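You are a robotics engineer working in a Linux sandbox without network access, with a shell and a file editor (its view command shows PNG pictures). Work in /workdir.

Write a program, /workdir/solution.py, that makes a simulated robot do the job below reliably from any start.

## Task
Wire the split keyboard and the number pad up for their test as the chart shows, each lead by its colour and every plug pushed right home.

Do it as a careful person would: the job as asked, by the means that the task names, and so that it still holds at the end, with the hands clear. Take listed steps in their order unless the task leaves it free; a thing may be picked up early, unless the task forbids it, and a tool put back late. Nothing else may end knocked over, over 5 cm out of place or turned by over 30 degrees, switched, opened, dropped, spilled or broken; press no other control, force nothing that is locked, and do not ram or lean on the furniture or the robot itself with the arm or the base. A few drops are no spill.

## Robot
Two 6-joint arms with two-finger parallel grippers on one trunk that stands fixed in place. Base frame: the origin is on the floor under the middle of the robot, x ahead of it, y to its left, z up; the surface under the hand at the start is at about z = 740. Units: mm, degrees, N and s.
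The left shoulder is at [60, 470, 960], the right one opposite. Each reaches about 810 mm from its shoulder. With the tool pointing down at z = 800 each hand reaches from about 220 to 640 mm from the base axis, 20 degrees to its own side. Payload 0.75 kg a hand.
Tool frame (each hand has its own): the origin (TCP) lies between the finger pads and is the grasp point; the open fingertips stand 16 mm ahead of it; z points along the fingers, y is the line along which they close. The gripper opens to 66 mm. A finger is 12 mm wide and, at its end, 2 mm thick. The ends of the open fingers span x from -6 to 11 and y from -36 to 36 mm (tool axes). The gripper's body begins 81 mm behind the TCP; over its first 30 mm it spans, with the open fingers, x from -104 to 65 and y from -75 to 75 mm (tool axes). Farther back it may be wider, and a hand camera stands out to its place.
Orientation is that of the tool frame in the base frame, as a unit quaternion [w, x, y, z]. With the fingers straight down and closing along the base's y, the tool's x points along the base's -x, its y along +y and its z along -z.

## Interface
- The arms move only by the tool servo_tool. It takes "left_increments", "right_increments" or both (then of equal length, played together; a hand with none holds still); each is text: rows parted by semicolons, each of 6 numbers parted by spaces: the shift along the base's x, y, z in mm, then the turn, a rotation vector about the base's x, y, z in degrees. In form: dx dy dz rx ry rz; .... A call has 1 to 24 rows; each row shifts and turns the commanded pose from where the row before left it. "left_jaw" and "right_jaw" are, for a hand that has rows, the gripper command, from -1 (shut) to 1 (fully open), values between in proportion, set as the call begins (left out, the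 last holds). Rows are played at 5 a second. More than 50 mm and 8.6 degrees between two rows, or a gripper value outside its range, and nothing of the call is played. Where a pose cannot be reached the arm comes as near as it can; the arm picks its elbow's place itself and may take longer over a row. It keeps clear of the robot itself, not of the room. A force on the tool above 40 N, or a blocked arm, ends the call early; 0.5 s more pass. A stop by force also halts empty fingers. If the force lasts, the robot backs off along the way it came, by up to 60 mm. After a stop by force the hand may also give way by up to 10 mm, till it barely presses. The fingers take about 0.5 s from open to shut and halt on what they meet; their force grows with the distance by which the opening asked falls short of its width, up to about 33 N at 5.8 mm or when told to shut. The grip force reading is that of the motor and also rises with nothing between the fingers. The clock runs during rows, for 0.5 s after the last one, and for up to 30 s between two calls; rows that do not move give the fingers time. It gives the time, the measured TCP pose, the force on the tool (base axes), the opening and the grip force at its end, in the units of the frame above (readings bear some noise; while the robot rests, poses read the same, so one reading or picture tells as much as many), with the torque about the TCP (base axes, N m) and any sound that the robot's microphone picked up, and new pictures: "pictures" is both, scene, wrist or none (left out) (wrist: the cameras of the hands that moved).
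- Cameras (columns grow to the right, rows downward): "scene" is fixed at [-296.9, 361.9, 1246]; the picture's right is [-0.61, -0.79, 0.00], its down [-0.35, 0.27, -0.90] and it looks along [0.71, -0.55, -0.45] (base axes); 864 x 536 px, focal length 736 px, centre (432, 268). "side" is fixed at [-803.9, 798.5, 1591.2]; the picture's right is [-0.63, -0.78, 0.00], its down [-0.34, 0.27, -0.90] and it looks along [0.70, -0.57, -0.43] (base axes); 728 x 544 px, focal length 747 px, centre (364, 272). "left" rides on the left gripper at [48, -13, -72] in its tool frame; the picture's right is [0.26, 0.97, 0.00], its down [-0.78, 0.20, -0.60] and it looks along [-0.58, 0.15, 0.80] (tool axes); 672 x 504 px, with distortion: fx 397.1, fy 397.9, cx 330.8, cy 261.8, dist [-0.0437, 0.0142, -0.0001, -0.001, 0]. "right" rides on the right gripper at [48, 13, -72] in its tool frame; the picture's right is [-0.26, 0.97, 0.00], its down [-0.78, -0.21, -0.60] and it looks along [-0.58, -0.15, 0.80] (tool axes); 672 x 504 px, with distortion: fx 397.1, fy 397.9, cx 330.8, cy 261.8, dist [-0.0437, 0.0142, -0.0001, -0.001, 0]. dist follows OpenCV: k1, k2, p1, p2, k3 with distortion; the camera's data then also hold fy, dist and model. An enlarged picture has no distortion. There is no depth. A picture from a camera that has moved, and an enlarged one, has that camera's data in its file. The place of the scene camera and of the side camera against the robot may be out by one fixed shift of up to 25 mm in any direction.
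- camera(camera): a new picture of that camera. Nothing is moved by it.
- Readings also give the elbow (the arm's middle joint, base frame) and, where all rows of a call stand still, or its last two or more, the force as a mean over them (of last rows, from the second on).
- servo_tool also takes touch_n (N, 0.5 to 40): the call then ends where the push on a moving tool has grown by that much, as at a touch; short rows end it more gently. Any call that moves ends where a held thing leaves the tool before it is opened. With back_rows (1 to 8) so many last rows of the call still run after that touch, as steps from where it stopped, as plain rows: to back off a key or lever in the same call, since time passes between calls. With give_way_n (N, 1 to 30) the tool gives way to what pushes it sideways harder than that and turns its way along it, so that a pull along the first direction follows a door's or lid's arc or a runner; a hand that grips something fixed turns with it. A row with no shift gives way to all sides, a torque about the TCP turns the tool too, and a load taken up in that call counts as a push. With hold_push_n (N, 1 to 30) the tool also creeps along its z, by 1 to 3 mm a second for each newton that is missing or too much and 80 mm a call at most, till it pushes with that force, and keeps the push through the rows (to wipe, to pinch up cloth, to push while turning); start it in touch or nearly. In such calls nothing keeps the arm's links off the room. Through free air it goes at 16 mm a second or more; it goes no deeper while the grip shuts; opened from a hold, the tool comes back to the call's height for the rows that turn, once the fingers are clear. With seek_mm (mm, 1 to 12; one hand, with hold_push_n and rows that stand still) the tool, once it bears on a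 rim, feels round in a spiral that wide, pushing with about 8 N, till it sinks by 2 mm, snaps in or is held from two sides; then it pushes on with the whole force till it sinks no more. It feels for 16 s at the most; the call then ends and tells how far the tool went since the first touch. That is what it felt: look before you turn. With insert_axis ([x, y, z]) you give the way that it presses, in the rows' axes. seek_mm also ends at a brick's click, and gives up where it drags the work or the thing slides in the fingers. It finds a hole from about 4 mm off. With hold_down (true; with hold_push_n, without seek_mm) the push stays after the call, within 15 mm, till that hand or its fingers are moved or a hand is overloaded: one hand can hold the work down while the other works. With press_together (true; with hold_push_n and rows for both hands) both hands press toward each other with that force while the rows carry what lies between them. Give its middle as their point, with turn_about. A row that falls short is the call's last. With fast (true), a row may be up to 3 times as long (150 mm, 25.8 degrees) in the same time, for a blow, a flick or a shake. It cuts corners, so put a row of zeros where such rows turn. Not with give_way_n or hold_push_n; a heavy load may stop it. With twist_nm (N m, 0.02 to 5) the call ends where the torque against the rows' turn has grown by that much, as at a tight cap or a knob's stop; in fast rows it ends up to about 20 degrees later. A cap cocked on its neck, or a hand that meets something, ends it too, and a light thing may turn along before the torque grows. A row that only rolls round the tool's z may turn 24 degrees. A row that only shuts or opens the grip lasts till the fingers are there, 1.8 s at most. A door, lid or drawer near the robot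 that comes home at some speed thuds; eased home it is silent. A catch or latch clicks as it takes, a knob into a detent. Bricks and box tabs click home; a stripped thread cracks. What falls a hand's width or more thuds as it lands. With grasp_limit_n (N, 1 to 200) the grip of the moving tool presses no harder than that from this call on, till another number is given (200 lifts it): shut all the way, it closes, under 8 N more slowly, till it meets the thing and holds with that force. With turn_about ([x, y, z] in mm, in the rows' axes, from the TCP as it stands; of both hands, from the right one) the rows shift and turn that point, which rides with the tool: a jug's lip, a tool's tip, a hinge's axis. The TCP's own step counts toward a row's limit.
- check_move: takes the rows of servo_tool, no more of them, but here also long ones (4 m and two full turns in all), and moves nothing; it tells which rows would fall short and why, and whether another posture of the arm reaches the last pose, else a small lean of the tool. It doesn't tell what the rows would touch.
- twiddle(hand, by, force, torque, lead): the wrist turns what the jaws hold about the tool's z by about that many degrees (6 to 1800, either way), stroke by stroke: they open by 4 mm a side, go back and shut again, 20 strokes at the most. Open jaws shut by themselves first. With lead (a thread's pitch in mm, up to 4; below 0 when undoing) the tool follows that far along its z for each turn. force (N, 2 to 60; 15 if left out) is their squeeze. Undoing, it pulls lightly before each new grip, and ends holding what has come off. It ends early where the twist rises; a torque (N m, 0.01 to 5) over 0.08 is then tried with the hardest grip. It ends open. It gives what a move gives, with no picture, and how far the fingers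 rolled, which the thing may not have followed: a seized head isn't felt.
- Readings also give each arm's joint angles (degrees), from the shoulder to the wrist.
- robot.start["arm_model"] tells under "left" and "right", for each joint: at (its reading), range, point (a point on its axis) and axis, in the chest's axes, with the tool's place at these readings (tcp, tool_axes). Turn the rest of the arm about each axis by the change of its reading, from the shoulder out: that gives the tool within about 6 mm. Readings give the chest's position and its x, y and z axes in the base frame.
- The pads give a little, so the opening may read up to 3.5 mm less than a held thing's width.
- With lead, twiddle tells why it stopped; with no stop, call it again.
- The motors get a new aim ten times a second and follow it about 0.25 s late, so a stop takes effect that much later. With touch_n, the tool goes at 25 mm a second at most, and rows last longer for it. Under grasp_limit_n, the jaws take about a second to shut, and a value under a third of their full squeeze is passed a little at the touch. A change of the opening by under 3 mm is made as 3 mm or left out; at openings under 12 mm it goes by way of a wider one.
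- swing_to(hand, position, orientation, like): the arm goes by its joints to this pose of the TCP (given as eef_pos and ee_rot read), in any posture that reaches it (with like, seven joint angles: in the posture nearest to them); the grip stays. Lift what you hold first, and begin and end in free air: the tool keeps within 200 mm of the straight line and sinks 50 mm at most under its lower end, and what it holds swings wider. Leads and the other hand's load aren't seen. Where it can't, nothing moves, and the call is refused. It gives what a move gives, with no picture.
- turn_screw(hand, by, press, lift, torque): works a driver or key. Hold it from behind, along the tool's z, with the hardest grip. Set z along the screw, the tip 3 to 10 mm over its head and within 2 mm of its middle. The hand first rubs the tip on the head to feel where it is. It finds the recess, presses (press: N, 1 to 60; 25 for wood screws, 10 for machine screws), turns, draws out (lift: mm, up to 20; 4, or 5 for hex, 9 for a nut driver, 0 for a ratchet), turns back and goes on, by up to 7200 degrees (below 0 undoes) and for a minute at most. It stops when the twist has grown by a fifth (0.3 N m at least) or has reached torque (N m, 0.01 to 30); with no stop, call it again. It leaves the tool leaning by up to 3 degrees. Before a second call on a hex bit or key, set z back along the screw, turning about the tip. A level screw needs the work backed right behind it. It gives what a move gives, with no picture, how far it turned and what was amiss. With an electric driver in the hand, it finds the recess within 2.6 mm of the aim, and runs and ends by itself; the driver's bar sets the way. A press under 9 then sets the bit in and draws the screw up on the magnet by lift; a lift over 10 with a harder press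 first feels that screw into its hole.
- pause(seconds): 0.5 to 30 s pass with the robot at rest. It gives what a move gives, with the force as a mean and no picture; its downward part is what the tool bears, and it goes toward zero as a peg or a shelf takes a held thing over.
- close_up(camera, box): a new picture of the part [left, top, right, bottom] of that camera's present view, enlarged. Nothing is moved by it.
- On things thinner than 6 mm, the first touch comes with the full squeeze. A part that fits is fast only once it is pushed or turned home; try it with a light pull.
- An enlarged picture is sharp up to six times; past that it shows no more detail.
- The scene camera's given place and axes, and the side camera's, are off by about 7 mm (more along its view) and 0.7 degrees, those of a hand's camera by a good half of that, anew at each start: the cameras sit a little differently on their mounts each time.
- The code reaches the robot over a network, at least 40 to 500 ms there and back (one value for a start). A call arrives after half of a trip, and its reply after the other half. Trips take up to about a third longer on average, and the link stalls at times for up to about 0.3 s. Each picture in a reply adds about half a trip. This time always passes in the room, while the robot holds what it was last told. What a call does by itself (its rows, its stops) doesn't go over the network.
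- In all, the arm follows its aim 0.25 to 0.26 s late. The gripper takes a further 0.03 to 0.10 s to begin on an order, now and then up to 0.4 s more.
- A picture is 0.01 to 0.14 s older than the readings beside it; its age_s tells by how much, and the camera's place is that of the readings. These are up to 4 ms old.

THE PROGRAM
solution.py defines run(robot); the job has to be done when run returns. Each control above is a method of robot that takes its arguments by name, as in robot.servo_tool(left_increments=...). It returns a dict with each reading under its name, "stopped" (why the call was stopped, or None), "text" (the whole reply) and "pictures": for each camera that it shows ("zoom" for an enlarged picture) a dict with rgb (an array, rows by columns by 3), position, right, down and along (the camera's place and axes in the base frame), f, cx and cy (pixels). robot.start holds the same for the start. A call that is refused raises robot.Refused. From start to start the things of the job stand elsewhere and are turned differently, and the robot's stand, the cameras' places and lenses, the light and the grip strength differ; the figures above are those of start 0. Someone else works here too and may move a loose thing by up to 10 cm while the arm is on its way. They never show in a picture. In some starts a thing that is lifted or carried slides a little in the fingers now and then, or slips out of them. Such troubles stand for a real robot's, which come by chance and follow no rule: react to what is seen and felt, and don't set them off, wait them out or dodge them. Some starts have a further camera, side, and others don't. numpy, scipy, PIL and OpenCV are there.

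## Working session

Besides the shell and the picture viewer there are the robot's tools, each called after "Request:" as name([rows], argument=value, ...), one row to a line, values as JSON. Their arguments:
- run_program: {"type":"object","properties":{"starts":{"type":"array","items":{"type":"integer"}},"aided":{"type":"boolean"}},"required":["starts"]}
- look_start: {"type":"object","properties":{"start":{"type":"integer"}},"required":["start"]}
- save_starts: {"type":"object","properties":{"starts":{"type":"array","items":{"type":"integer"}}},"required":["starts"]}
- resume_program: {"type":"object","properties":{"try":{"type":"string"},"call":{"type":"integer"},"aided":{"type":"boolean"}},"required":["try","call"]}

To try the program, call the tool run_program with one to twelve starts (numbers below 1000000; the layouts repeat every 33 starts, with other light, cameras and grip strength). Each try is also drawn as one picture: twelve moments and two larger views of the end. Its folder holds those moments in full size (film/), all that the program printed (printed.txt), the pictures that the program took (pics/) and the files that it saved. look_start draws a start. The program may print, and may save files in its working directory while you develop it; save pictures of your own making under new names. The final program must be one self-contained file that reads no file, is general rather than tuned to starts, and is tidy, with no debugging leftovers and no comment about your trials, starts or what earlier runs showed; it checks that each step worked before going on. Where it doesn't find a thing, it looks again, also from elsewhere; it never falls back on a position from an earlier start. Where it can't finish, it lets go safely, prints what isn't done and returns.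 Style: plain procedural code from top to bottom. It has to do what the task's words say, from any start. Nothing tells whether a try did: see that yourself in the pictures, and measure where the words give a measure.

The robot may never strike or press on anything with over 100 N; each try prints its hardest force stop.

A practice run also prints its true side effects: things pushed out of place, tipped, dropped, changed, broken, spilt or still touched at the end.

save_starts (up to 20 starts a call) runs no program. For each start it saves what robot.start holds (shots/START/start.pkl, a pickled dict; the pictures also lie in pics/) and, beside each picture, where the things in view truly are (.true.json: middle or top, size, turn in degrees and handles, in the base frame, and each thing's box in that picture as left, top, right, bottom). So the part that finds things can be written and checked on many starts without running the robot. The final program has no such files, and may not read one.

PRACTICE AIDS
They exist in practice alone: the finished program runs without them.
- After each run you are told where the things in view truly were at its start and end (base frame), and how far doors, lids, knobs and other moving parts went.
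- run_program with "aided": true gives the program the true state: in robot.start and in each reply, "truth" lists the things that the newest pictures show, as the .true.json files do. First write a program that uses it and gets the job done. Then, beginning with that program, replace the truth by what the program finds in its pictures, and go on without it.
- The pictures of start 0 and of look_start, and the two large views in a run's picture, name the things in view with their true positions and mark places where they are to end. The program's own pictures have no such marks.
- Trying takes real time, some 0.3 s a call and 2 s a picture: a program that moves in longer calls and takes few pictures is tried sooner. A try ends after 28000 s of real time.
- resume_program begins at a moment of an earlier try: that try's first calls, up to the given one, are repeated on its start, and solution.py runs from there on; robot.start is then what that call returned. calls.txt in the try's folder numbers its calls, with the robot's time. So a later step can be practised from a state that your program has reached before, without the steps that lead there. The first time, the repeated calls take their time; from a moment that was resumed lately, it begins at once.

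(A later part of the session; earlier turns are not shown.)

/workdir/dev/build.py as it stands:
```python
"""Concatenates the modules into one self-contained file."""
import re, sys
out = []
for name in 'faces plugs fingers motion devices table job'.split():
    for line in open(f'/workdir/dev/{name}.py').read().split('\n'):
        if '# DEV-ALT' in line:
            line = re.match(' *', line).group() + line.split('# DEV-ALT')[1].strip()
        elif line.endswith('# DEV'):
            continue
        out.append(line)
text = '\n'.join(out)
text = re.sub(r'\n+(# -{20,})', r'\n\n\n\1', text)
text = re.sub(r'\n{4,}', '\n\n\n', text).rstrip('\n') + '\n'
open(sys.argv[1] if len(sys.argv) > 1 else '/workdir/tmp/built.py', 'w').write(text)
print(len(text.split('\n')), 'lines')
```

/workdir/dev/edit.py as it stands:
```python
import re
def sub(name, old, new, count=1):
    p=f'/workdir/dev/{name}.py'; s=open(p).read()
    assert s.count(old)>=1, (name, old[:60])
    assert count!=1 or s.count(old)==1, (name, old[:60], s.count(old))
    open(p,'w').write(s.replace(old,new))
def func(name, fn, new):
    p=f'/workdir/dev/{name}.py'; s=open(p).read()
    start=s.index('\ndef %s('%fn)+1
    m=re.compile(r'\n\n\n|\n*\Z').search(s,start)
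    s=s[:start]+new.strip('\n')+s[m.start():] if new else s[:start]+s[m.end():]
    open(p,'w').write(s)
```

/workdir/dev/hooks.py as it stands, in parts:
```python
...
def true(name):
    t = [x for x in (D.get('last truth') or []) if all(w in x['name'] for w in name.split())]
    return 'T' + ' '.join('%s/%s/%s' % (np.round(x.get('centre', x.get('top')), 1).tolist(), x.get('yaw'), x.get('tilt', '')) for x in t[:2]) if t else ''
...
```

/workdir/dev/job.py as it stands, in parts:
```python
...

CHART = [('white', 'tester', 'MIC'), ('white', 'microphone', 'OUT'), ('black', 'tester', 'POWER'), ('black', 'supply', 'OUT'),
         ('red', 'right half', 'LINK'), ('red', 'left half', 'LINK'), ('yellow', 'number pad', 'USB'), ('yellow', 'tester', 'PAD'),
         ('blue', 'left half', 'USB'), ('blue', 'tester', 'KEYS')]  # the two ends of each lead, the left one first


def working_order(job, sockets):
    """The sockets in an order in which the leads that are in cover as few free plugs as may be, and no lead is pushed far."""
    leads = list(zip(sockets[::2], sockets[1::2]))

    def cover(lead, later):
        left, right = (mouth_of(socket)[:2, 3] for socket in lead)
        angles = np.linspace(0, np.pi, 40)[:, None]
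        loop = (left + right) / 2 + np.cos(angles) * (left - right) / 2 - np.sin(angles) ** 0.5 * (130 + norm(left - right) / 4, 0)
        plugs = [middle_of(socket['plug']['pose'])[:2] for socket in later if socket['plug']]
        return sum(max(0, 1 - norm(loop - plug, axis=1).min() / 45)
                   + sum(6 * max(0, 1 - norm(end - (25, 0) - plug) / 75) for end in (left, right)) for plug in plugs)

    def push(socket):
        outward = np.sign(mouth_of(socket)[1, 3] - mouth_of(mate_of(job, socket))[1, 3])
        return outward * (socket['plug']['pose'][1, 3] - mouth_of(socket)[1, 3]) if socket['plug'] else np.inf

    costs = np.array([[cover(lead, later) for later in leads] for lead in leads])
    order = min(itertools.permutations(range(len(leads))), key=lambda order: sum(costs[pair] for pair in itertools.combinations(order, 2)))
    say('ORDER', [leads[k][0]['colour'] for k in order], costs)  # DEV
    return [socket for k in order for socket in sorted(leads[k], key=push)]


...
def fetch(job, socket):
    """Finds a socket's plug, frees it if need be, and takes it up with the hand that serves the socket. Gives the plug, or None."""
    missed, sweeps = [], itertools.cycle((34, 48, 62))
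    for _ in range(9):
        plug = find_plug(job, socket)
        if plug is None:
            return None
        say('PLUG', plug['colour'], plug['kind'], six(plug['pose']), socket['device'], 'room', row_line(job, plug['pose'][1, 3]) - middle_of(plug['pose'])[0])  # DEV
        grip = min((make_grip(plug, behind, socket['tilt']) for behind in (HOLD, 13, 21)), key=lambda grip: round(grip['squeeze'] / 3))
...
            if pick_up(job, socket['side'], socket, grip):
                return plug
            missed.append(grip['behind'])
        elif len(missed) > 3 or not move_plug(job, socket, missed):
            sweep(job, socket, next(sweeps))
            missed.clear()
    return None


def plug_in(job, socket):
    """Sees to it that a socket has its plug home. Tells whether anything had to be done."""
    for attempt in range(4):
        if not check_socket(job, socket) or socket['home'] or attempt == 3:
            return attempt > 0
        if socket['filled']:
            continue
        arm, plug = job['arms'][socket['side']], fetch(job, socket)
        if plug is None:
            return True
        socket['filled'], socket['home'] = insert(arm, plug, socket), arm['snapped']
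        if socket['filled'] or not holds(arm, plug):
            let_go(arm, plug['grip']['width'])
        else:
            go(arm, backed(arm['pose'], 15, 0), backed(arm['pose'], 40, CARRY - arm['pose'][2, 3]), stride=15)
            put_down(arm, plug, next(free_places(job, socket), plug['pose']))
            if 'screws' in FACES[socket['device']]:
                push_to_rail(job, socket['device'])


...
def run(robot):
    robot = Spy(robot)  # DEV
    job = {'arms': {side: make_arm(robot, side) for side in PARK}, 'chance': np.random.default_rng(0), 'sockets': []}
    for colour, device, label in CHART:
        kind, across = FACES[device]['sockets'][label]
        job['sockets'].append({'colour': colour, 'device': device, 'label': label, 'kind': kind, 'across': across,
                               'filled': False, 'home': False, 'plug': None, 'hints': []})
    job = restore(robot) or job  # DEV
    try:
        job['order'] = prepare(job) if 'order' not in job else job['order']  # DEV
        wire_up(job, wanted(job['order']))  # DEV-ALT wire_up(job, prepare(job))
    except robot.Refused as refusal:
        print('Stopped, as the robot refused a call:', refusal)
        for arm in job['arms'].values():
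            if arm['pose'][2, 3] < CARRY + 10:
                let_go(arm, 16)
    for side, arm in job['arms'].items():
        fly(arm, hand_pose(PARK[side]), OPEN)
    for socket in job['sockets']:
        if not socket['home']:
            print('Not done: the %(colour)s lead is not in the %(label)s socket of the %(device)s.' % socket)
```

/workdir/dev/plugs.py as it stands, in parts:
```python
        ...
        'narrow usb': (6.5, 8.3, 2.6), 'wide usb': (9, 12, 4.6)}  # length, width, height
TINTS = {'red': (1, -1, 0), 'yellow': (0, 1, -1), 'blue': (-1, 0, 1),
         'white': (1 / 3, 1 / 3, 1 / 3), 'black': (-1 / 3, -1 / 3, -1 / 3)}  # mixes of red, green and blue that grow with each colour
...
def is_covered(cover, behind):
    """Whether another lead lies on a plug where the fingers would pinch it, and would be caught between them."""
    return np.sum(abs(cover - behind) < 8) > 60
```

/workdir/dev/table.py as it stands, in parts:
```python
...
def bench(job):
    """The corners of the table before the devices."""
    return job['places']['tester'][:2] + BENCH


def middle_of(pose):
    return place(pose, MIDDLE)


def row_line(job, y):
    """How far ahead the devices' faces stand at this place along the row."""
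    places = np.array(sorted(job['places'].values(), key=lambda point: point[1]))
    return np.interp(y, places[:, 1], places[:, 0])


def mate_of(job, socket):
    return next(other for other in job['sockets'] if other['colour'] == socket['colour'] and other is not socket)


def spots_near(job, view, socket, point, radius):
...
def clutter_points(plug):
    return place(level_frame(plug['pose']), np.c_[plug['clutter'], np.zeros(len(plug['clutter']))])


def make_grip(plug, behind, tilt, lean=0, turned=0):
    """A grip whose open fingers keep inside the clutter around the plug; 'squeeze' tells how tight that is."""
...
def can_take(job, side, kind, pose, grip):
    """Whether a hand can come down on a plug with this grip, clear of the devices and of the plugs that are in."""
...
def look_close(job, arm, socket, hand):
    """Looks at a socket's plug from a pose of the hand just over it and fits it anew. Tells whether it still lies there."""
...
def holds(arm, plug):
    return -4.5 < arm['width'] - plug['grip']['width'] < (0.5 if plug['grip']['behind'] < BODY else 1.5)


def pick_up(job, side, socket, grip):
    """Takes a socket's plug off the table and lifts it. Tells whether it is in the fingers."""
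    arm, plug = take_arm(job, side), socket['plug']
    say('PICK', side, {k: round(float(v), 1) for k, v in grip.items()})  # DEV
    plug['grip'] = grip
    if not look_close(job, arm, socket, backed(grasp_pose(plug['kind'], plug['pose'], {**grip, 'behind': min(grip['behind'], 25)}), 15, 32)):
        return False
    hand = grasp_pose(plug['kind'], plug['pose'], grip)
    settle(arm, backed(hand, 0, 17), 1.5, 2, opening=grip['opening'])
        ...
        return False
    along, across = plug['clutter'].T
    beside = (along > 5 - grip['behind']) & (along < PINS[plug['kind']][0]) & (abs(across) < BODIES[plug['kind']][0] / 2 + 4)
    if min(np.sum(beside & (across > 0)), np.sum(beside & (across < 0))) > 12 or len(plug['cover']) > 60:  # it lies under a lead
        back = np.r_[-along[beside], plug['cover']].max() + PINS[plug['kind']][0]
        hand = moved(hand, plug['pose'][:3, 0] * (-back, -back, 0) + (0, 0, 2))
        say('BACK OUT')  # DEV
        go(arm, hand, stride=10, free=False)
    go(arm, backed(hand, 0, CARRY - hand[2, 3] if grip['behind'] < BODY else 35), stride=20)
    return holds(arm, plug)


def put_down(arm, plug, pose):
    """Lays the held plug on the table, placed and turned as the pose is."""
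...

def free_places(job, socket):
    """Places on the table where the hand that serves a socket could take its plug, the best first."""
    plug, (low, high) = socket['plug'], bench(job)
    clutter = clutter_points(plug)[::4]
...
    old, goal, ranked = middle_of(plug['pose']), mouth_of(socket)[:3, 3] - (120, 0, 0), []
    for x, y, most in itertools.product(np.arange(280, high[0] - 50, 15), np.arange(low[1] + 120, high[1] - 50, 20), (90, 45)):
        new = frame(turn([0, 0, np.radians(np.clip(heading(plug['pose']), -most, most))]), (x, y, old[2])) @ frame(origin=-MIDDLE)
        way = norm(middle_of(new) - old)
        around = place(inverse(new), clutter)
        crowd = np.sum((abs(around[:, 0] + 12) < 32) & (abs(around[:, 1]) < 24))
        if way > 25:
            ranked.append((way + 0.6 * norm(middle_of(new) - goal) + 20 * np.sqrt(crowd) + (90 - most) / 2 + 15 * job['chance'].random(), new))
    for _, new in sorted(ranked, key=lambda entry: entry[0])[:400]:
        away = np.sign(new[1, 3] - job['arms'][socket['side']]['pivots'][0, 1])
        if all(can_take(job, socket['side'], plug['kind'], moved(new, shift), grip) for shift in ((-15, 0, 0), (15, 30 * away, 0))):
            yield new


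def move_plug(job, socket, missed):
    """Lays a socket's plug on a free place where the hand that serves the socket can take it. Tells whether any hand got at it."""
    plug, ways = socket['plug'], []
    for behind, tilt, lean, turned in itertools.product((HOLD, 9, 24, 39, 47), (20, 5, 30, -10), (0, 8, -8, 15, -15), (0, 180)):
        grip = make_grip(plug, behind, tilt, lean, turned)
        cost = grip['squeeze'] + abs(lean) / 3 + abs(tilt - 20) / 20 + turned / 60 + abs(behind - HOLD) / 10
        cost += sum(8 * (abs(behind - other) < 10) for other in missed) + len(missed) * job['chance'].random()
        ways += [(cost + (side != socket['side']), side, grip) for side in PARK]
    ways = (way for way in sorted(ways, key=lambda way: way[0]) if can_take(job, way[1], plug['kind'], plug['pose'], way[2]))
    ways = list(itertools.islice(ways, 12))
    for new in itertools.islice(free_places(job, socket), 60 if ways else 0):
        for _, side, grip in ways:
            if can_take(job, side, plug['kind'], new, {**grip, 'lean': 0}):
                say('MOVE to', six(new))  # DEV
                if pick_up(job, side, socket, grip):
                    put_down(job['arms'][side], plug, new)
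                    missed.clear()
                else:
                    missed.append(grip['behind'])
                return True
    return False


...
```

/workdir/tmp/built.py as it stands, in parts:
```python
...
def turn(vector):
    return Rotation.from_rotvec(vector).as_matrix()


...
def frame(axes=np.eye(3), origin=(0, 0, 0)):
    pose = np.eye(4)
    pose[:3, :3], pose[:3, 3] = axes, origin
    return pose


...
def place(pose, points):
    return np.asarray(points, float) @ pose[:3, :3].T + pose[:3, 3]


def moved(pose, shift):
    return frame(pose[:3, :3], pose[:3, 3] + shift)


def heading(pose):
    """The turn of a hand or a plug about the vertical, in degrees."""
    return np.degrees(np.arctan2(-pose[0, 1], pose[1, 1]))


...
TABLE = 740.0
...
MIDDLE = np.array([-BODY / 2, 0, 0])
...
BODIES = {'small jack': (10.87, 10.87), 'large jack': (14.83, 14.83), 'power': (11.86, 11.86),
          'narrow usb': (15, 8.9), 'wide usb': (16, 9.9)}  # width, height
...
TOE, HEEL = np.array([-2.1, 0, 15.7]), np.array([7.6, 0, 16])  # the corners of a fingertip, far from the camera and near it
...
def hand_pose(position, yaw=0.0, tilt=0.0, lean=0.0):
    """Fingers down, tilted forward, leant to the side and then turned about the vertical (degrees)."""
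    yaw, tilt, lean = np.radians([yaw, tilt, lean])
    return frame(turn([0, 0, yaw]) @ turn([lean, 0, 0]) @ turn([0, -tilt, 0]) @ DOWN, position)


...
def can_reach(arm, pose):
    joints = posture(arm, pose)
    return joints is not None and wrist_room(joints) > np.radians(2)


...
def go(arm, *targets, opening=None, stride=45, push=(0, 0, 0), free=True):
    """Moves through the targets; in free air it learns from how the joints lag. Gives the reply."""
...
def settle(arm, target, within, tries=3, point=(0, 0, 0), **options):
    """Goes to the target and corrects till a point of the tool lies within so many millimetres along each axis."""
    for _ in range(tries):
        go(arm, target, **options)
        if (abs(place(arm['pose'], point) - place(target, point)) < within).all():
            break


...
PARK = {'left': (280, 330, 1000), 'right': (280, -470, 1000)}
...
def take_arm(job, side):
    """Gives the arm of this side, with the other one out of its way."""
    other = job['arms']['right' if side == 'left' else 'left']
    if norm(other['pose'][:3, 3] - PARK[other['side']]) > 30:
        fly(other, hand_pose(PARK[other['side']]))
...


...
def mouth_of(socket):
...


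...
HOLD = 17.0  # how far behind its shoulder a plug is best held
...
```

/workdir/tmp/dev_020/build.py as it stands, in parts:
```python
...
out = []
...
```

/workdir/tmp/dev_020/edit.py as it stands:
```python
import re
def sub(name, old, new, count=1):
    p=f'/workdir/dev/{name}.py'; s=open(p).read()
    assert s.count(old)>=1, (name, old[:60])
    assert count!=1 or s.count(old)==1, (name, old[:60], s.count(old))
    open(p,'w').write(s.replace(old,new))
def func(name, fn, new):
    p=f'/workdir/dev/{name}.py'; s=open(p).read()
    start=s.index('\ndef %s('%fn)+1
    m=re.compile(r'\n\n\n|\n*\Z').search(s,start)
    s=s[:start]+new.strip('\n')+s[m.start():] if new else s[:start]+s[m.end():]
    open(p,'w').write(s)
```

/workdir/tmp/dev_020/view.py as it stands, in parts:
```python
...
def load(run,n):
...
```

View /workdir/tmp/m.png

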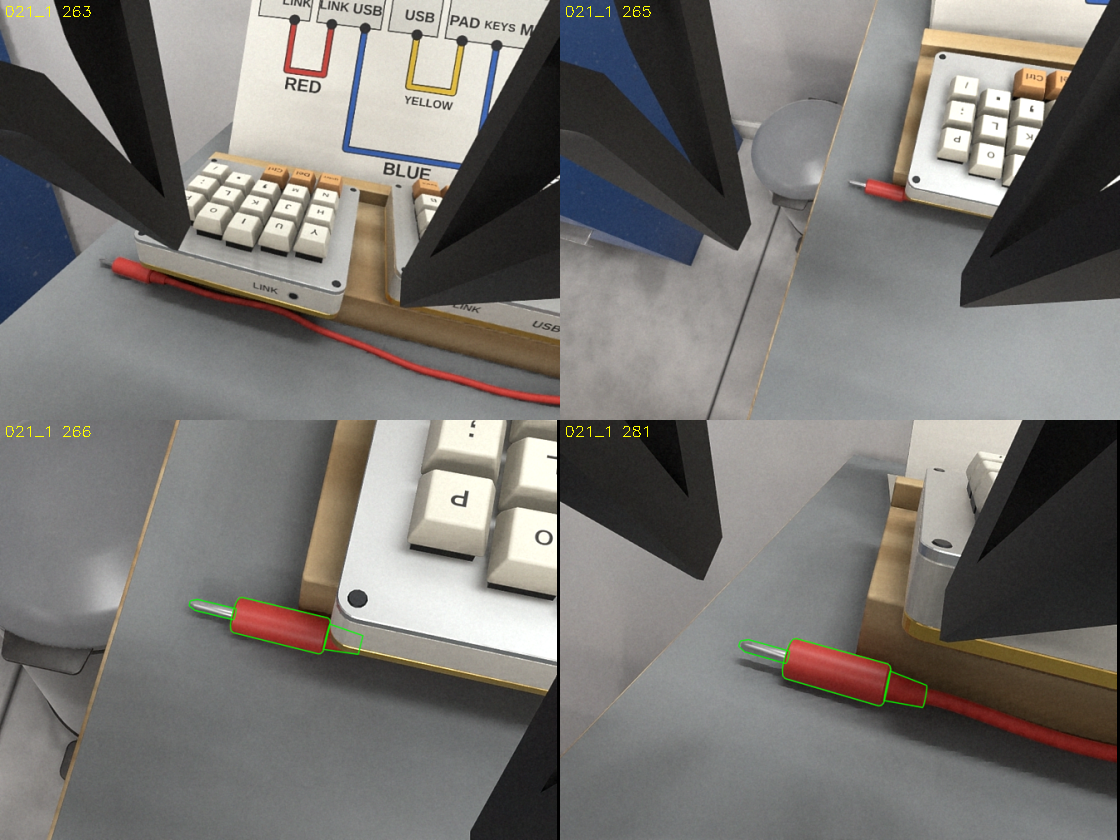

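View /workdir/runs/021_start1/film.png

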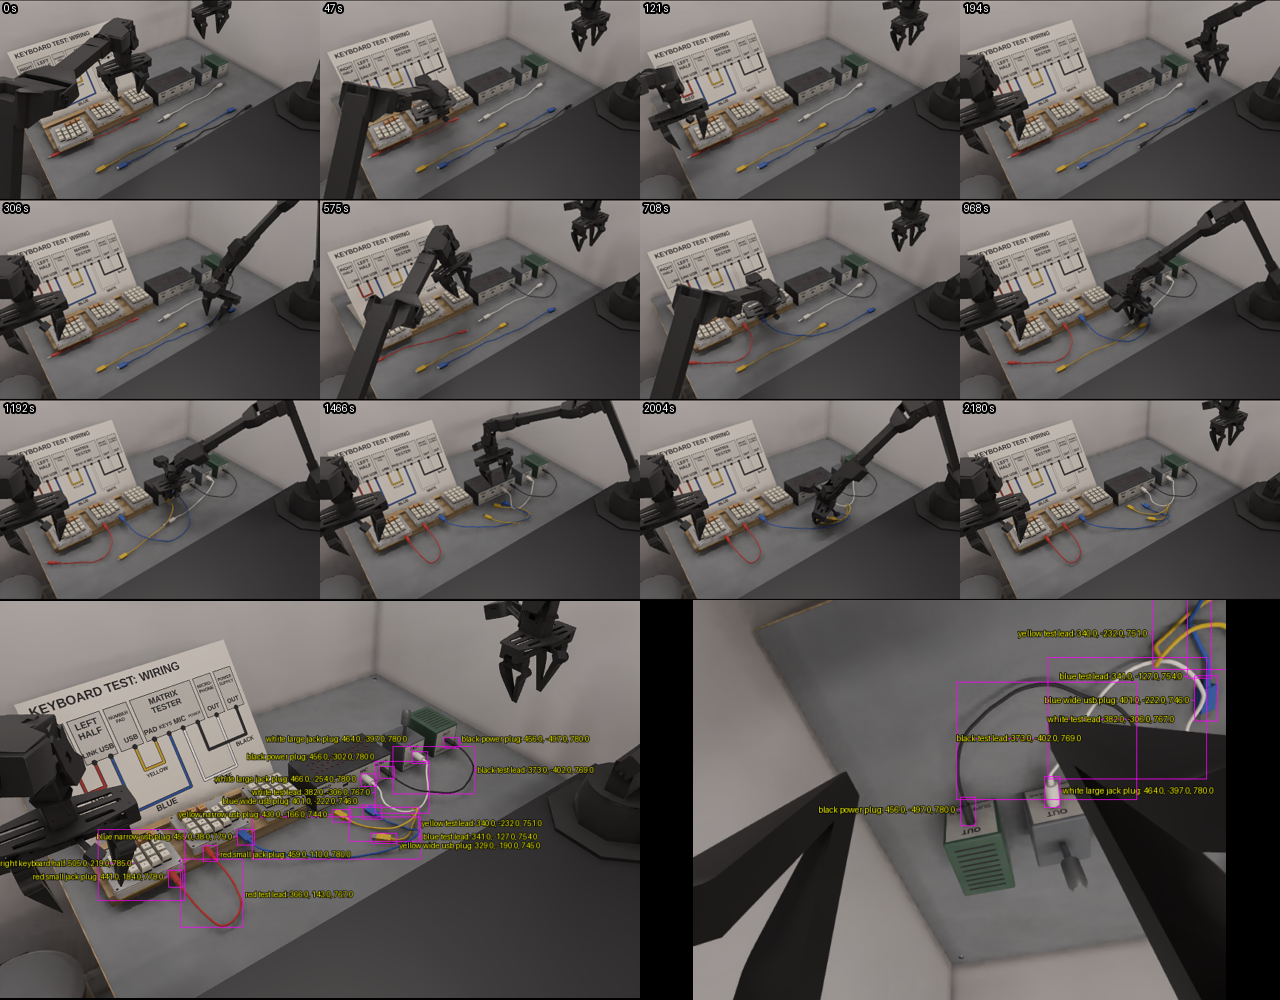

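```bash
cd /workdir; ls shots | wc -l; ls shots/1 shots/1/pics | head -20; cat > dev/d19.py <<'EOF'
import json,glob,numpy as np
for k in range(33):
    T={}
    for d in glob.glob('/workdir/shots/*'):
        if int(d.split('/')[-1])%33!=k: continue
        for f in glob.glob(d+'/pics/*.true.json')+glob.glob(d+'/*.true.json'):
            j=json.load(open(f)); j=j if isinstance(j,list) else j.get('things',j)
            for t in j:
                c=t.get('centre',t.get('middle',t.get('top')))
                T.setdefault(t['name'],set()).add((round(c[0]),round(c[1]),round(t.get('yaw',0))))
    def get(w): return sorted({p for n,s in T.items() if all(x in n for x in w.split()) for p in s},key=lambda p:-p[1])
    if k==0: print(T.keys())
    lh=get('left keyboard'); pad=get('number pad'); rh=get('right keyboard')
    ref=lh[0] if lh else (pad[0][0],pad[0][1]+127) if pad else (rh[0][0],rh[0][1]-147)
    x0=min((420,470,520,570),key=lambda x:abs(ref[0]-45-x)); y0=min((-230,-280),key=lambda y:abs(ref[1]-305-y))
    f=lambda ps:' '.join('%4d/%-4d'%(x0-p[0],p[1]-y0) for p in (ps[:1]+ps[-1:] if len(ps)>1 and ps[0][1]-ps[-1][1]>100 else ps[:1])).ljust(19)
    print('%2d'%k,x0,y0,'RH',' '.join('%3d/%3d/%3d'%(x0+52-p[0],p[1]-y0,p[2]) for p in rh[:1]).ljust(11),*[c[0]+f(get(c+' plug')) for c in ('red','blue','yellow','white','black')])
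EOF
python dev/d19.py
```

```text
33
shots/1:
pics
start.pkl

shots/1/pics:
000_left.json
000_left.png
000_left.true.json
000_right.json
000_right.png
000_right.true.json
000_scene.json
000_scene.png
000_scene.true.json
000_side.json
000_side.png
000_side.true.json
dict_keys(['red test lead', 'red small jack plug', 'blue test lead', 'blue narrow usb plug', 'yellow test lead', 'yellow narrow usb plug', 'yellow wide usb plug', 'white test lead', 'white large jack plug', 'black test lead', 'black power plug', 'left keyboard half', 'number pad'])
 0 470 -280 RH             r  66/489    17/185  b 199/435            y 192/499   119/175  w  54/147    63/-187 b 172/50    176/-303
 1 470 -230 RH             r   3/526    15/218  b 175/361   194/-120 y 147/423   148/91   w  77/123    49/-210 b 220/163   221/-190
 2 470 -230 RH             r  70/506     9/205  b  65/371   168/-100 y 179/391   111/67   w  67/28     76/-306 b 229/99    227/-255
 3 470 -230 RH             r   9/424    59/120  b 117/300    53/-178 y 165/510   181/178  w  35/8      97/-320 b 110/121   159/-229
 4 520 -280 RH             r  32/489    84/185  b 166/382    67/-89  y 212/498   139/175  w  43/40     54/-294 b  31/150    13/-199
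 5 420 -230 RH             r  45/499   100/196  b 164/532   201/51   y 194/463   141/135  w  86/62     54/-270 b 132/40    166/-312
 6 520 -230 RH             r  33/452    22/145  b 222/409   172/-70  y 118/509    99/177  w  90/84     52/-245 b  39/22    143/-314
 7 470 -230 RH             r 100/497   122/190  b 209/449   195/-32  y  59/411   107/82   w  61/88    181/-219 b 152/-5     65/-347
 8 470 -230 RH             r  27/494    86/192  b 212/355   163/-119 y 189/445   102/124  w  44/126    76/-206 b 148/33    147/-321
 9 570 -230 RH             r 110/511    96/203  b 218/413   211/-69  y 200/501   162/172  w  95/116   202/-200 b 113/-11    93/-364
10 520 -230 RH             r  33/503    31/195  b 204/520   117/46   y 143/522   130/190  w  43/9      48/-325 b 183/86    222/-265
11 520 -280 RH             r  12/461    73/159  b  53/506   179/43   y 205/473   144/147  w  57/47     72/-286 b 132/18    175/-333
12 470 -230 RH             r  78/484    41/178  b 168/381   182/-101 y  15/489   132/178  w  73/7      24/-323 b 105/100    50/-249
13 470 -230 RH             r  67/529   100/222  b 192/528   214/46   y 206/442   173/113  w  86/125   193/-191 b  34/5      96/-343
14 470 -230 RH             r  42/530    70/223  b 220/452   228/-30  y 107/393   121/61   w  54/135    48/-198 b   8/-11   105/-344
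15 470 -230 RH             r  12/527    60/222  b 211/533   174/52   y 161/480   148/148  w  99/81     36/-247 b  61/-5     53/-357
16 470 -230 RH             r  12/514    69/211  b 196/499   207/17   y 165/311    59/-3   w  43/106    33/-227 b 164/22     79/-322
17 470 -230 RH             r 121/527    60/225  b 229/373   201/-108 y 183/434   173/102  w  76/83    116/-245 b  11/2      42/-346
18 520 -230 RH             r  22/503    10/195  b 186/365   224/-116 y 203/498    75/192  w  60/110    45/-223 b 176/35    145/-317
19 470 -230 RH             r  29/514    32/206  b 190/522   167/41   y  83/527   108/196  w  29/122    32/-212 b 121/13    213/-328
20 470 -230 RH             r 102/513    97/205  b 197/485   201/3    y 114/425   159/96   w  49/116   103/-214 b 108/11    172/-336
21 470 -230 RH             r  69/441    17/137  b 166/335   186/-146 y 146/450   164/119  w  63/55     32/-278 b  98/135   176/-210
22 470 -230 RH             r  75/518    71/210  b 173/511   172/31   y 208/449   142/126  w  74/117   117/-214 b 131/9     164/-343
23 470 -230 RH             r  53/483   100/178  b 178/525    60/58   y 122/423   148/92   w  42/174    39/-160 b 151/23    173/-329
24 470 -280 RH             r  38/522   109/222  b 201/471   110/12   y 113/519   165/191  w 138/101   201/-223 b  45/3     134/-339
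25 470 -230 RH             r  85/496   138/225  b 109/425   119/-55  y 139/516   174/186  w  73/106    88/-228 b 223/164   195/-189
26 470 -230 RH             r  48/490   125/192  b  89/377   182/-95  y 115/457   166/130  w  94/90     57/-242 b  44/-12   123/-357
27 470 -230 RH             r  99/482    63/176  b 108/417    46/-61  y 141/503   111/173  w 102/71     34/-256 b 167/49    190/-304
28 470 -230 RH             r  85/495    34/191  b 205/361   227/-118 y 218/497   134/176  w 101/36    103/-298 b  53/22     65/-331
29 470 -230 RH             r  88/527    32/226  b 209/365   222/-116 y  39/395   137/78   w  72/122    48/-211 b 121/-14    67/-363
30 420 -230 RH             r  15/390   102/95   b 190/491   217/10   y 153/514   137/183  w  94/7      17/-318 b 180/113   161/-240
31 520 -280 RH             r  82/471     7/172  b 185/403   204/-79  y  67/378    56/46   w  95/71     53/-261 b 184/103   123/-245
32 470 -230 RH             r  64/501   117/213  b 214/524   181/43   y 107/513    76/182  w  45/15     55/-319 b 224/114           
```

```bash
cd /workdir/dev && cat > /tmp/e6.py <<'EOF'
from edit import *
sub('plugs', "np.sum(abs(cover - behind) < 8) > 60", "np.sum(cover > behind - 8) > 60")
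sub('plugs', "Whether another lead lies on a plug where the fingers would pinch it, and would be caught between them.", "Whether another lead lies on a plug at a grip or behind it, where the fingers would catch it.")
func('table', 'row_line', '''
def row_line(job, y):
    """How far ahead the devices' faces stand at this place along the row."""
    return np.min([np.where(abs(y - middle) < 76, x, job['places']['tester'][0]) for x, middle, _ in job['places'].values()], 0)


def filled_at(job):
    """Where along the row plugs are in."""
    return np.array([mouth_of(socket)[1, 3] for socket in job['sockets'] if socket['filled']])
''')
sub('table', """    for socket in job['sockets']:
        if socket['filled']:
            room -= 42 * ((abs(y - mouth_of(socket)[1, 3]) < 24) & (z > TABLE + 15))
""", """    room -= 42 * ((abs(y[:, None] - filled_at(job)) < 24).any(1) & (z > TABLE + 15))
""")
sub('table', """else 35), stride=20)
    return holds(arm, plug)
""", """else 35), stride=20)
    if socket['draw'] is not None and holds(arm, plug):
        draw_along(job, arm, socket)
    return holds(arm, plug)
""")
sub('table', "def pick_up(job", '''def draw_along(job, arm, socket):
    """Draws a lead to the left by its held plug, so that its other plug passes under the leads that are in."""
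    hand, mate = arm['pose'], mate_of(job, socket)
    x = np.clip(hand[0, 3], 270, row_line(job, hand[1, 3]) - 85)
    poses = [frame(hand[:3, :3], (x, y, hand[2, 3])) for y in np.arange(socket['draw'] + 10 - socket['plug']['grip']['behind'], hand[1, 3], -15)]
    go(arm, next((pose for pose in poses if can_reach(arm, pose)), hand), stride=20)
    say('DRAW', hand[:3, 3], arm['pose'][:3, 3], socket['draw'])  # DEV
    if mate['plug']:
        mate['plug']['pose'][1, 3] = max(mate['plug']['pose'][1, 3], arm['pose'][1, 3] - LEADS[socket['colour']])
    socket['draw'] = None


def hands_for(socket):
    """The hands that may take a socket's plug: those that reach as far as its lead is to be drawn."""
    return [side for side in PARK if socket['draw'] is None or abs(socket['draw'] - PARK[side][1]) < 450]


def pick_up(job''')
sub('table', "side, grip) for side in PARK]", "side, grip) for side in hands_for(socket)]")
func('table', 'free_places', '''
def free_places(job, socket):
    """Places on the table where the hand that serves a socket could take its plug, the best first."""
    plug, mate, (low, high) = socket['plug'], mate_of(job, socket), bench(job)
    clutter, filled = clutter_points(plug)[::4], filled_at(job)
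    grip = make_grip({**plug, 'clutter': np.zeros((0, 2)), 'cover': np.zeros(0)}, HOLD, socket['tilt'])
    old, goal, ranked = middle_of(plug['pose']), mouth_of(socket)[:3, 3] - (120, 0, 0), []
    for x, y, most in itertools.product(np.arange(280, high[0] - 50, 15), np.arange(low[1] + 120, high[1] - 50, 20), (90, 45)):
        new = frame(turn([0, 0, np.radians(np.clip(heading(plug['pose']), -most, most))]), (x, y, old[2])) @ frame(origin=-MIDDLE)
        way, around = norm(middle_of(new) - old), place(inverse(new), clutter)
        crowd = np.sum((abs(around[:, 0] + 12) < 32) & (abs(around[:, 1]) < 24))
        crossings = np.sum((filled - y) * (filled - goal[1]) < 0) * (x > high[0] - 170)
        taut = mate['filled'] and norm(place(new, (-60, 0, 0)) - mouth_of(mate)[:3, 3] + (60, 0, 0)) > LEADS[plug['colour']] - 100
        cost = way + 0.6 * norm(middle_of(new) - goal) + 20 * np.sqrt(crowd) + (90 - most) / 2 + 150 * (crossings + taut)
        if way > 25:
            ranked.append((cost + (15 + 15 * socket['moves']) * job['chance'].random(), new))
    socket['moves'] += 1
    for _, new in sorted(ranked, key=lambda entry: entry[0])[:400]:
        away = np.sign(new[1, 3] - job['arms'][socket['side']]['pivots'][0, 1])
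        if all(can_take(job, socket['side'], plug['kind'], moved(new, shift), grip) for shift in ((-15, 0, 0), (15, 30 * away, 0))):
            yield new
''')
func('table', 'sweep', '''
def sweep_spot(job, plug, swept):
    """How far behind a plug to sweep its cord: the nearest place not yet tried where the fingers can get at it."""
    def cost(behind):
        x, y, _ = place(plug['pose'], (-behind, 0, 0))
        return behind + 200 * max(x > row_line(job, y) - 3, np.any(abs(y - filled_at(job)) < 32)) + 70 * swept.count(behind)

    swept.append(min((34, 48, 62, 90, 120, 150, 180), key=cost))
    return swept[-1]


def sweep(job, socket, behind):
    """Sweeps a plug that no hand can take toward the middle of the table, with the shut fingertips set down beside its cord."""
    plug, spot = socket['plug'], place(socket['plug']['pose'], (-behind, 0, 0))
    room = row_line(job, spot[1]) - spot[0]
    way, corner, tilts, length = (-1, HEEL, (40, 32, 25), 70 - room) if room < spot[0] - 230 else (1, TOE, (-15, -25, -32), 280 - spot[0])
    others = clutter_points(plug) - middle_of(plug['pose'])
    free = np.sort(np.r_[way * others[(abs(others[:, 1]) < 22) & (way * others[:, 0] > 12), 0], np.full(9, 200)])[8] - 20
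    length = max(np.clip(free, length - 24, length), 25)

    def hand_at(tilt):
        hand, (x, y, z) = hand_pose((0, 0, 0), 0, tilt), place(plug['pose'], (-behind, 0, -BODIES[plug['kind']][1] / 2))
        return moved(hand, (min(x - way * (2 + behind / 7), row_line(job, y) + 6), y, z) - place(hand, corner))

    options = [(side, tilt) for tilt in tilts for side in (('left', 'right') if spot[1] > 0 else ('right', 'left'))]
    side, tilt = next(((side, tilt) for side, tilt in options
                       if all(can_reach(job['arms'][side], moved(hand_at(tilt), (shift * way, 0, 0))) for shift in (-8, length + 7))), options[-2])
    say('SWEEP', side, tilt, way, 'behind', behind, 'room', room, 'length', length)  # DEV
    arm = take_arm(job, side)
    look_close(job, arm, socket, moved(hand_at(tilt), middle_of(plug['pose']) - spot + (min(0, 45 * way), 0, 45)))
    hand = hand_at(tilt)
    above = moved(hand, (-17 * np.tan(np.radians(max(0, tilt - 19))), 0, 17))  # from here the fingers' edges slide down past a face
    settle(arm, moved(above, (16 * way, 0, 3)), 1.5, 2, opening=0)
    go(arm, above, stride=3.5, free=False)
    hand[0, 3] += way * max(0, way * (arm['pose'][0, 3] - above[0, 3]) - 2)
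    go(arm, moved(hand, (0, 0, -1)), stride=3.5, free=False)
    say('set down', arm['pose'][:3, 3] - hand_at(tilt)[:3, 3])  # DEV
    hand[2, 3], far = arm['pose'][2, 3] + 0.5, way * (length + 0.4 * max(0, behind - 50))
    go(arm, moved(hand, (far + 4 * way, 0, 0)), stride=10, free=False)
    go(arm, moved(hand, (far, 0, 15)), moved(hand, (far, 0, 90)))
    plug['pose'] = moved(plug['pose'], (way * length * 34 / behind, 0, 0))
''')
sub('plugs', "TINTS = {", "LEADS = {'black': 353, 'white': 334, 'yellow': 332, 'blue': 481, 'red': 308}  # how far apart the middles of a lead's plugs can lie\nTINTS = {")
func('job', 'working_order', '''
def working_order(job, sockets):
    """The sockets in the order to serve them in.

    A lead that is in lies over those that are not, and a plug that was carried across it would wind its lead round it.
    So the leads go in from right to left, and a right plug that lies beyond one of them is first drawn through under it.
    """
    def push(socket):
        outward = np.sign(mouth_of(socket)[1, 3] - mouth_of(mate_of(job, socket))[1, 3])
        return outward * (socket['plug']['pose'][1, 3] - mouth_of(socket)[1, 3]) if socket['plug'] else np.inf

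    order = []
    for left, right in zip(sockets[::2], sockets[1::2]):
        y = mouth_of(right)[1, 3]
        last = max((mouth_of(socket)[1, 3] for socket in order if mouth_of(socket)[1, 3] < y), default=-np.inf)
        if push(right) > y - last - 15:
            left['draw'] = min(y + 15, last + 75) + LEADS[left['colour']]
        order += [left, right] if left['draw'] is not None else sorted((left, right), key=push)
    say('ORDER', [(s['colour'], s['device'], s['draw'] and round(s['draw'])) for s in order])  # DEV
    return order
''')
sub('job', """CHART = [('white', 'tester', 'MIC'), ('white', 'microphone', 'OUT'), ('black', 'tester', 'POWER'), ('black', 'supply', 'OUT'),
         ('red', 'right half', 'LINK'), ('red', 'left half', 'LINK'), ('yellow', 'number pad', 'USB'), ('yellow', 'tester', 'PAD'),
         ('blue', 'left half', 'USB'), ('blue', 'tester', 'KEYS')]  # the two ends of each lead, the left one first""",
"""CHART = [('black', 'tester', 'POWER'), ('black', 'supply', 'OUT'),  # the two ends of each lead, the left one first
         ('white', 'tester', 'MIC'), ('white', 'microphone', 'OUT'),
         ('yellow', 'number pad', 'USB'), ('yellow', 'tester', 'PAD'),
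         ('blue', 'left half', 'USB'), ('blue', 'tester', 'KEYS'),
         ('red', 'right half', 'LINK'), ('red', 'left half', 'LINK')]""")
sub('job', "'plug': None, 'hints': []}", "'plug': None, 'hints': [], 'draw': None, 'moves': 0}")
sub('job', "missed, sweeps = [], itertools.cycle((34, 48, 62))", "missed, swept = [], []")
sub('job', "sweep(job, socket, next(sweeps))", "sweep(job, socket, sweep_spot(job, plug, swept))")
sub('job', """        if not missed and grip['squeeze'] < 14 and can_take(job, socket['side'], plug['kind'], plug['pose'], grip):""",
"""        easy = not missed and grip['squeeze'] < 14 and socket['side'] in hands_for(socket)
        if easy and can_take(job, socket['side'], plug['kind'], plug['pose'], grip):""")
EOF
PYTHONPATH=. python /tmp/e6.py; python build.py; sed -i 's/|SWEEP|/|SWEEP|DRAW|/' log.sh; sed -i "s/| tr -d \"'\" |/| tr -d \"'\" | sed -E 's\/behind: |tilt: |lean: |turned: |width: |opening: |aside: |squeeze: \/\/g' |/" log.sh; cat log.sh; for r in 021_0 021_5; do ./log.sh $r '^(ORDER|MOVE|SWEEP|PUSH|gripped.*False|BACK|TRY.*False)' 130; done; grep -h -B2 -A1 "passed its limit" ../runs/021_start{0,5}/out.txt | cut -c1-200
```

```text
1515 lines
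#!/bin/bash
# log.sh RUN_START [pattern]: the main lines of a try
f=/workdir/runs/${1/_/_start}/out.txt
grep -v '^    #' $f | grep -E "${2:-^(ORDER|PLUG|PICK|MOVE|SWEEP|DRAW|TRY|PUSH|gap|gripped|BACK|RESULT|CHECKP)}" | sed -E 's/np\.(float64|int32)//g; s/array//g; s/, dtype=int32//g; s/  +/ /g; s/(\.[0-9])[0-9]+ /\1 /g' | tr -d "'" | sed -E 's/behind: |tilt: |lean: |turned: |width: |opening: |aside: |squeeze: //g' | cut -c1-${3:-150}
ORDER [black, red, blue, white, yellow] [[3.6 0. 0. 0. 0.03]
MOVE to [394.9 232.2 744.2 0. 0. 45. ]
MOVE to [ 394.9 -487.5 746.8 0. 0. -45. ]
MOVE to [ 325. -263.6 747.3 0. 0. 90. ]
MOVE to [ 373.1 -191.3 741.1 0. 0. -76.85]
BACK OUT
ORDER [white, black, red, yellow, blue] [[0. 0. 0. 0. 0. ]
MOVE to [ 325. -133.9 750.1 0. 0. 90. ]
MOVE to [ 295. -521.9 745.7 0. 0. -90. ]
MOVE to [342.5 265.7 743.5 0. 0. 79.49]
MOVE to [280. 86.0 744.2 0. 0. 90. ]
SWEEP right -25 1 room 201.8 length 39.34
MOVE to [ 281.1 -221.9 744.9 0. 0. -85.35]
MOVE to [280. 246.0 741.6 0. 0. 90. ]
    #124 r 2 at [ 292.32 -578.97  769.41] aim [ 7.89 -3.42 -2.04] F [-3.  1.  4.] w 25.00  t154/149
    #125 r 2 at [ 291.12 -579.73  771.  ] aim [ 8.6  -3.29  1.27] F [ 0.  1. -6.] w 25.00  t155/149
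    #126 r 9 at [ 291.73 -579.97  757.25] aim [ 3.57 -1.03  1.15] F [-1.  3.  7.] w 25.30  stopped in row 9 (right hand): the force on the tool passed its limit at 44 N (the readings are from after th
down [-1.84  1.04 -3.83 -0.25 -0.99  0.12]
--
   fit black power [ 302.81 -525.94  744.58   -7.06   -0.52  -65.86] 0.77 [0.47, 0.16]
    #283 r 2 at [ 296.32 -508.99  771.65] aim [-1.24 -5.34 -5.14] F [1. 2. 3.] w 21.60  t448/375
    #284 r 7 at [ 294.53 -509.69  758.47] aim [-1.03 -1.81 -0.07] F [-2.  0.  4.] w 21.30  stopped in row 7 (right hand): the force on the tool passed its limit at 58 N (the readings are from after th
down [-1.22 -2.74 -2.94  0.35 -0.71  0.78]
```

```bash
cd /workdir; cat solution.py; ls dev; wc -l dev/{faces,plugs,fingers,motion,devices,table,job}.py; ls runs | tail -8
```

```text
import sys; sys.path.insert(0,'/workdir/dev'); from job import *
__pycache__
a1.py
a2.py
a3.py
a4.py
b1.py
b2.py
b3.py
b4.py
b5.py
b6.py
build.py
c1.py
c2.py
d1.py
d10.py
d11.py
d12.py
d13.py
d14.py
d15.py
d16.py
d17.py
d18.py
d19.py
d2.py
d3.py
d4.py
d5.py
d6.py
d7.py
d8.py
d9.py
devices.py
edit.py
experiment.py
faces.py
fingers.py
hooks.py
job.py
kin.py
lib.py
log.sh
m0.py
m1.py
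motion.py
mv.py
picks.py
plugs.py
show.py
t1.py
t10.py
t11.py
t12.py
t13.py
t14.py
t2.py
t3.py
t4.py
t5.py
t6.py
t7.py
t8.py
t9.py
table.py
view.py
  286 dev/faces.py
  193 dev/plugs.py
   38 dev/fingers.py
  242 dev/motion.py
  172 dev/devices.py
  339 dev/table.py
  298 dev/job.py
 1568 total
020_start0
020_start30
020_start4
020_start9
021_start0
021_start1
021_start19
021_start5
```

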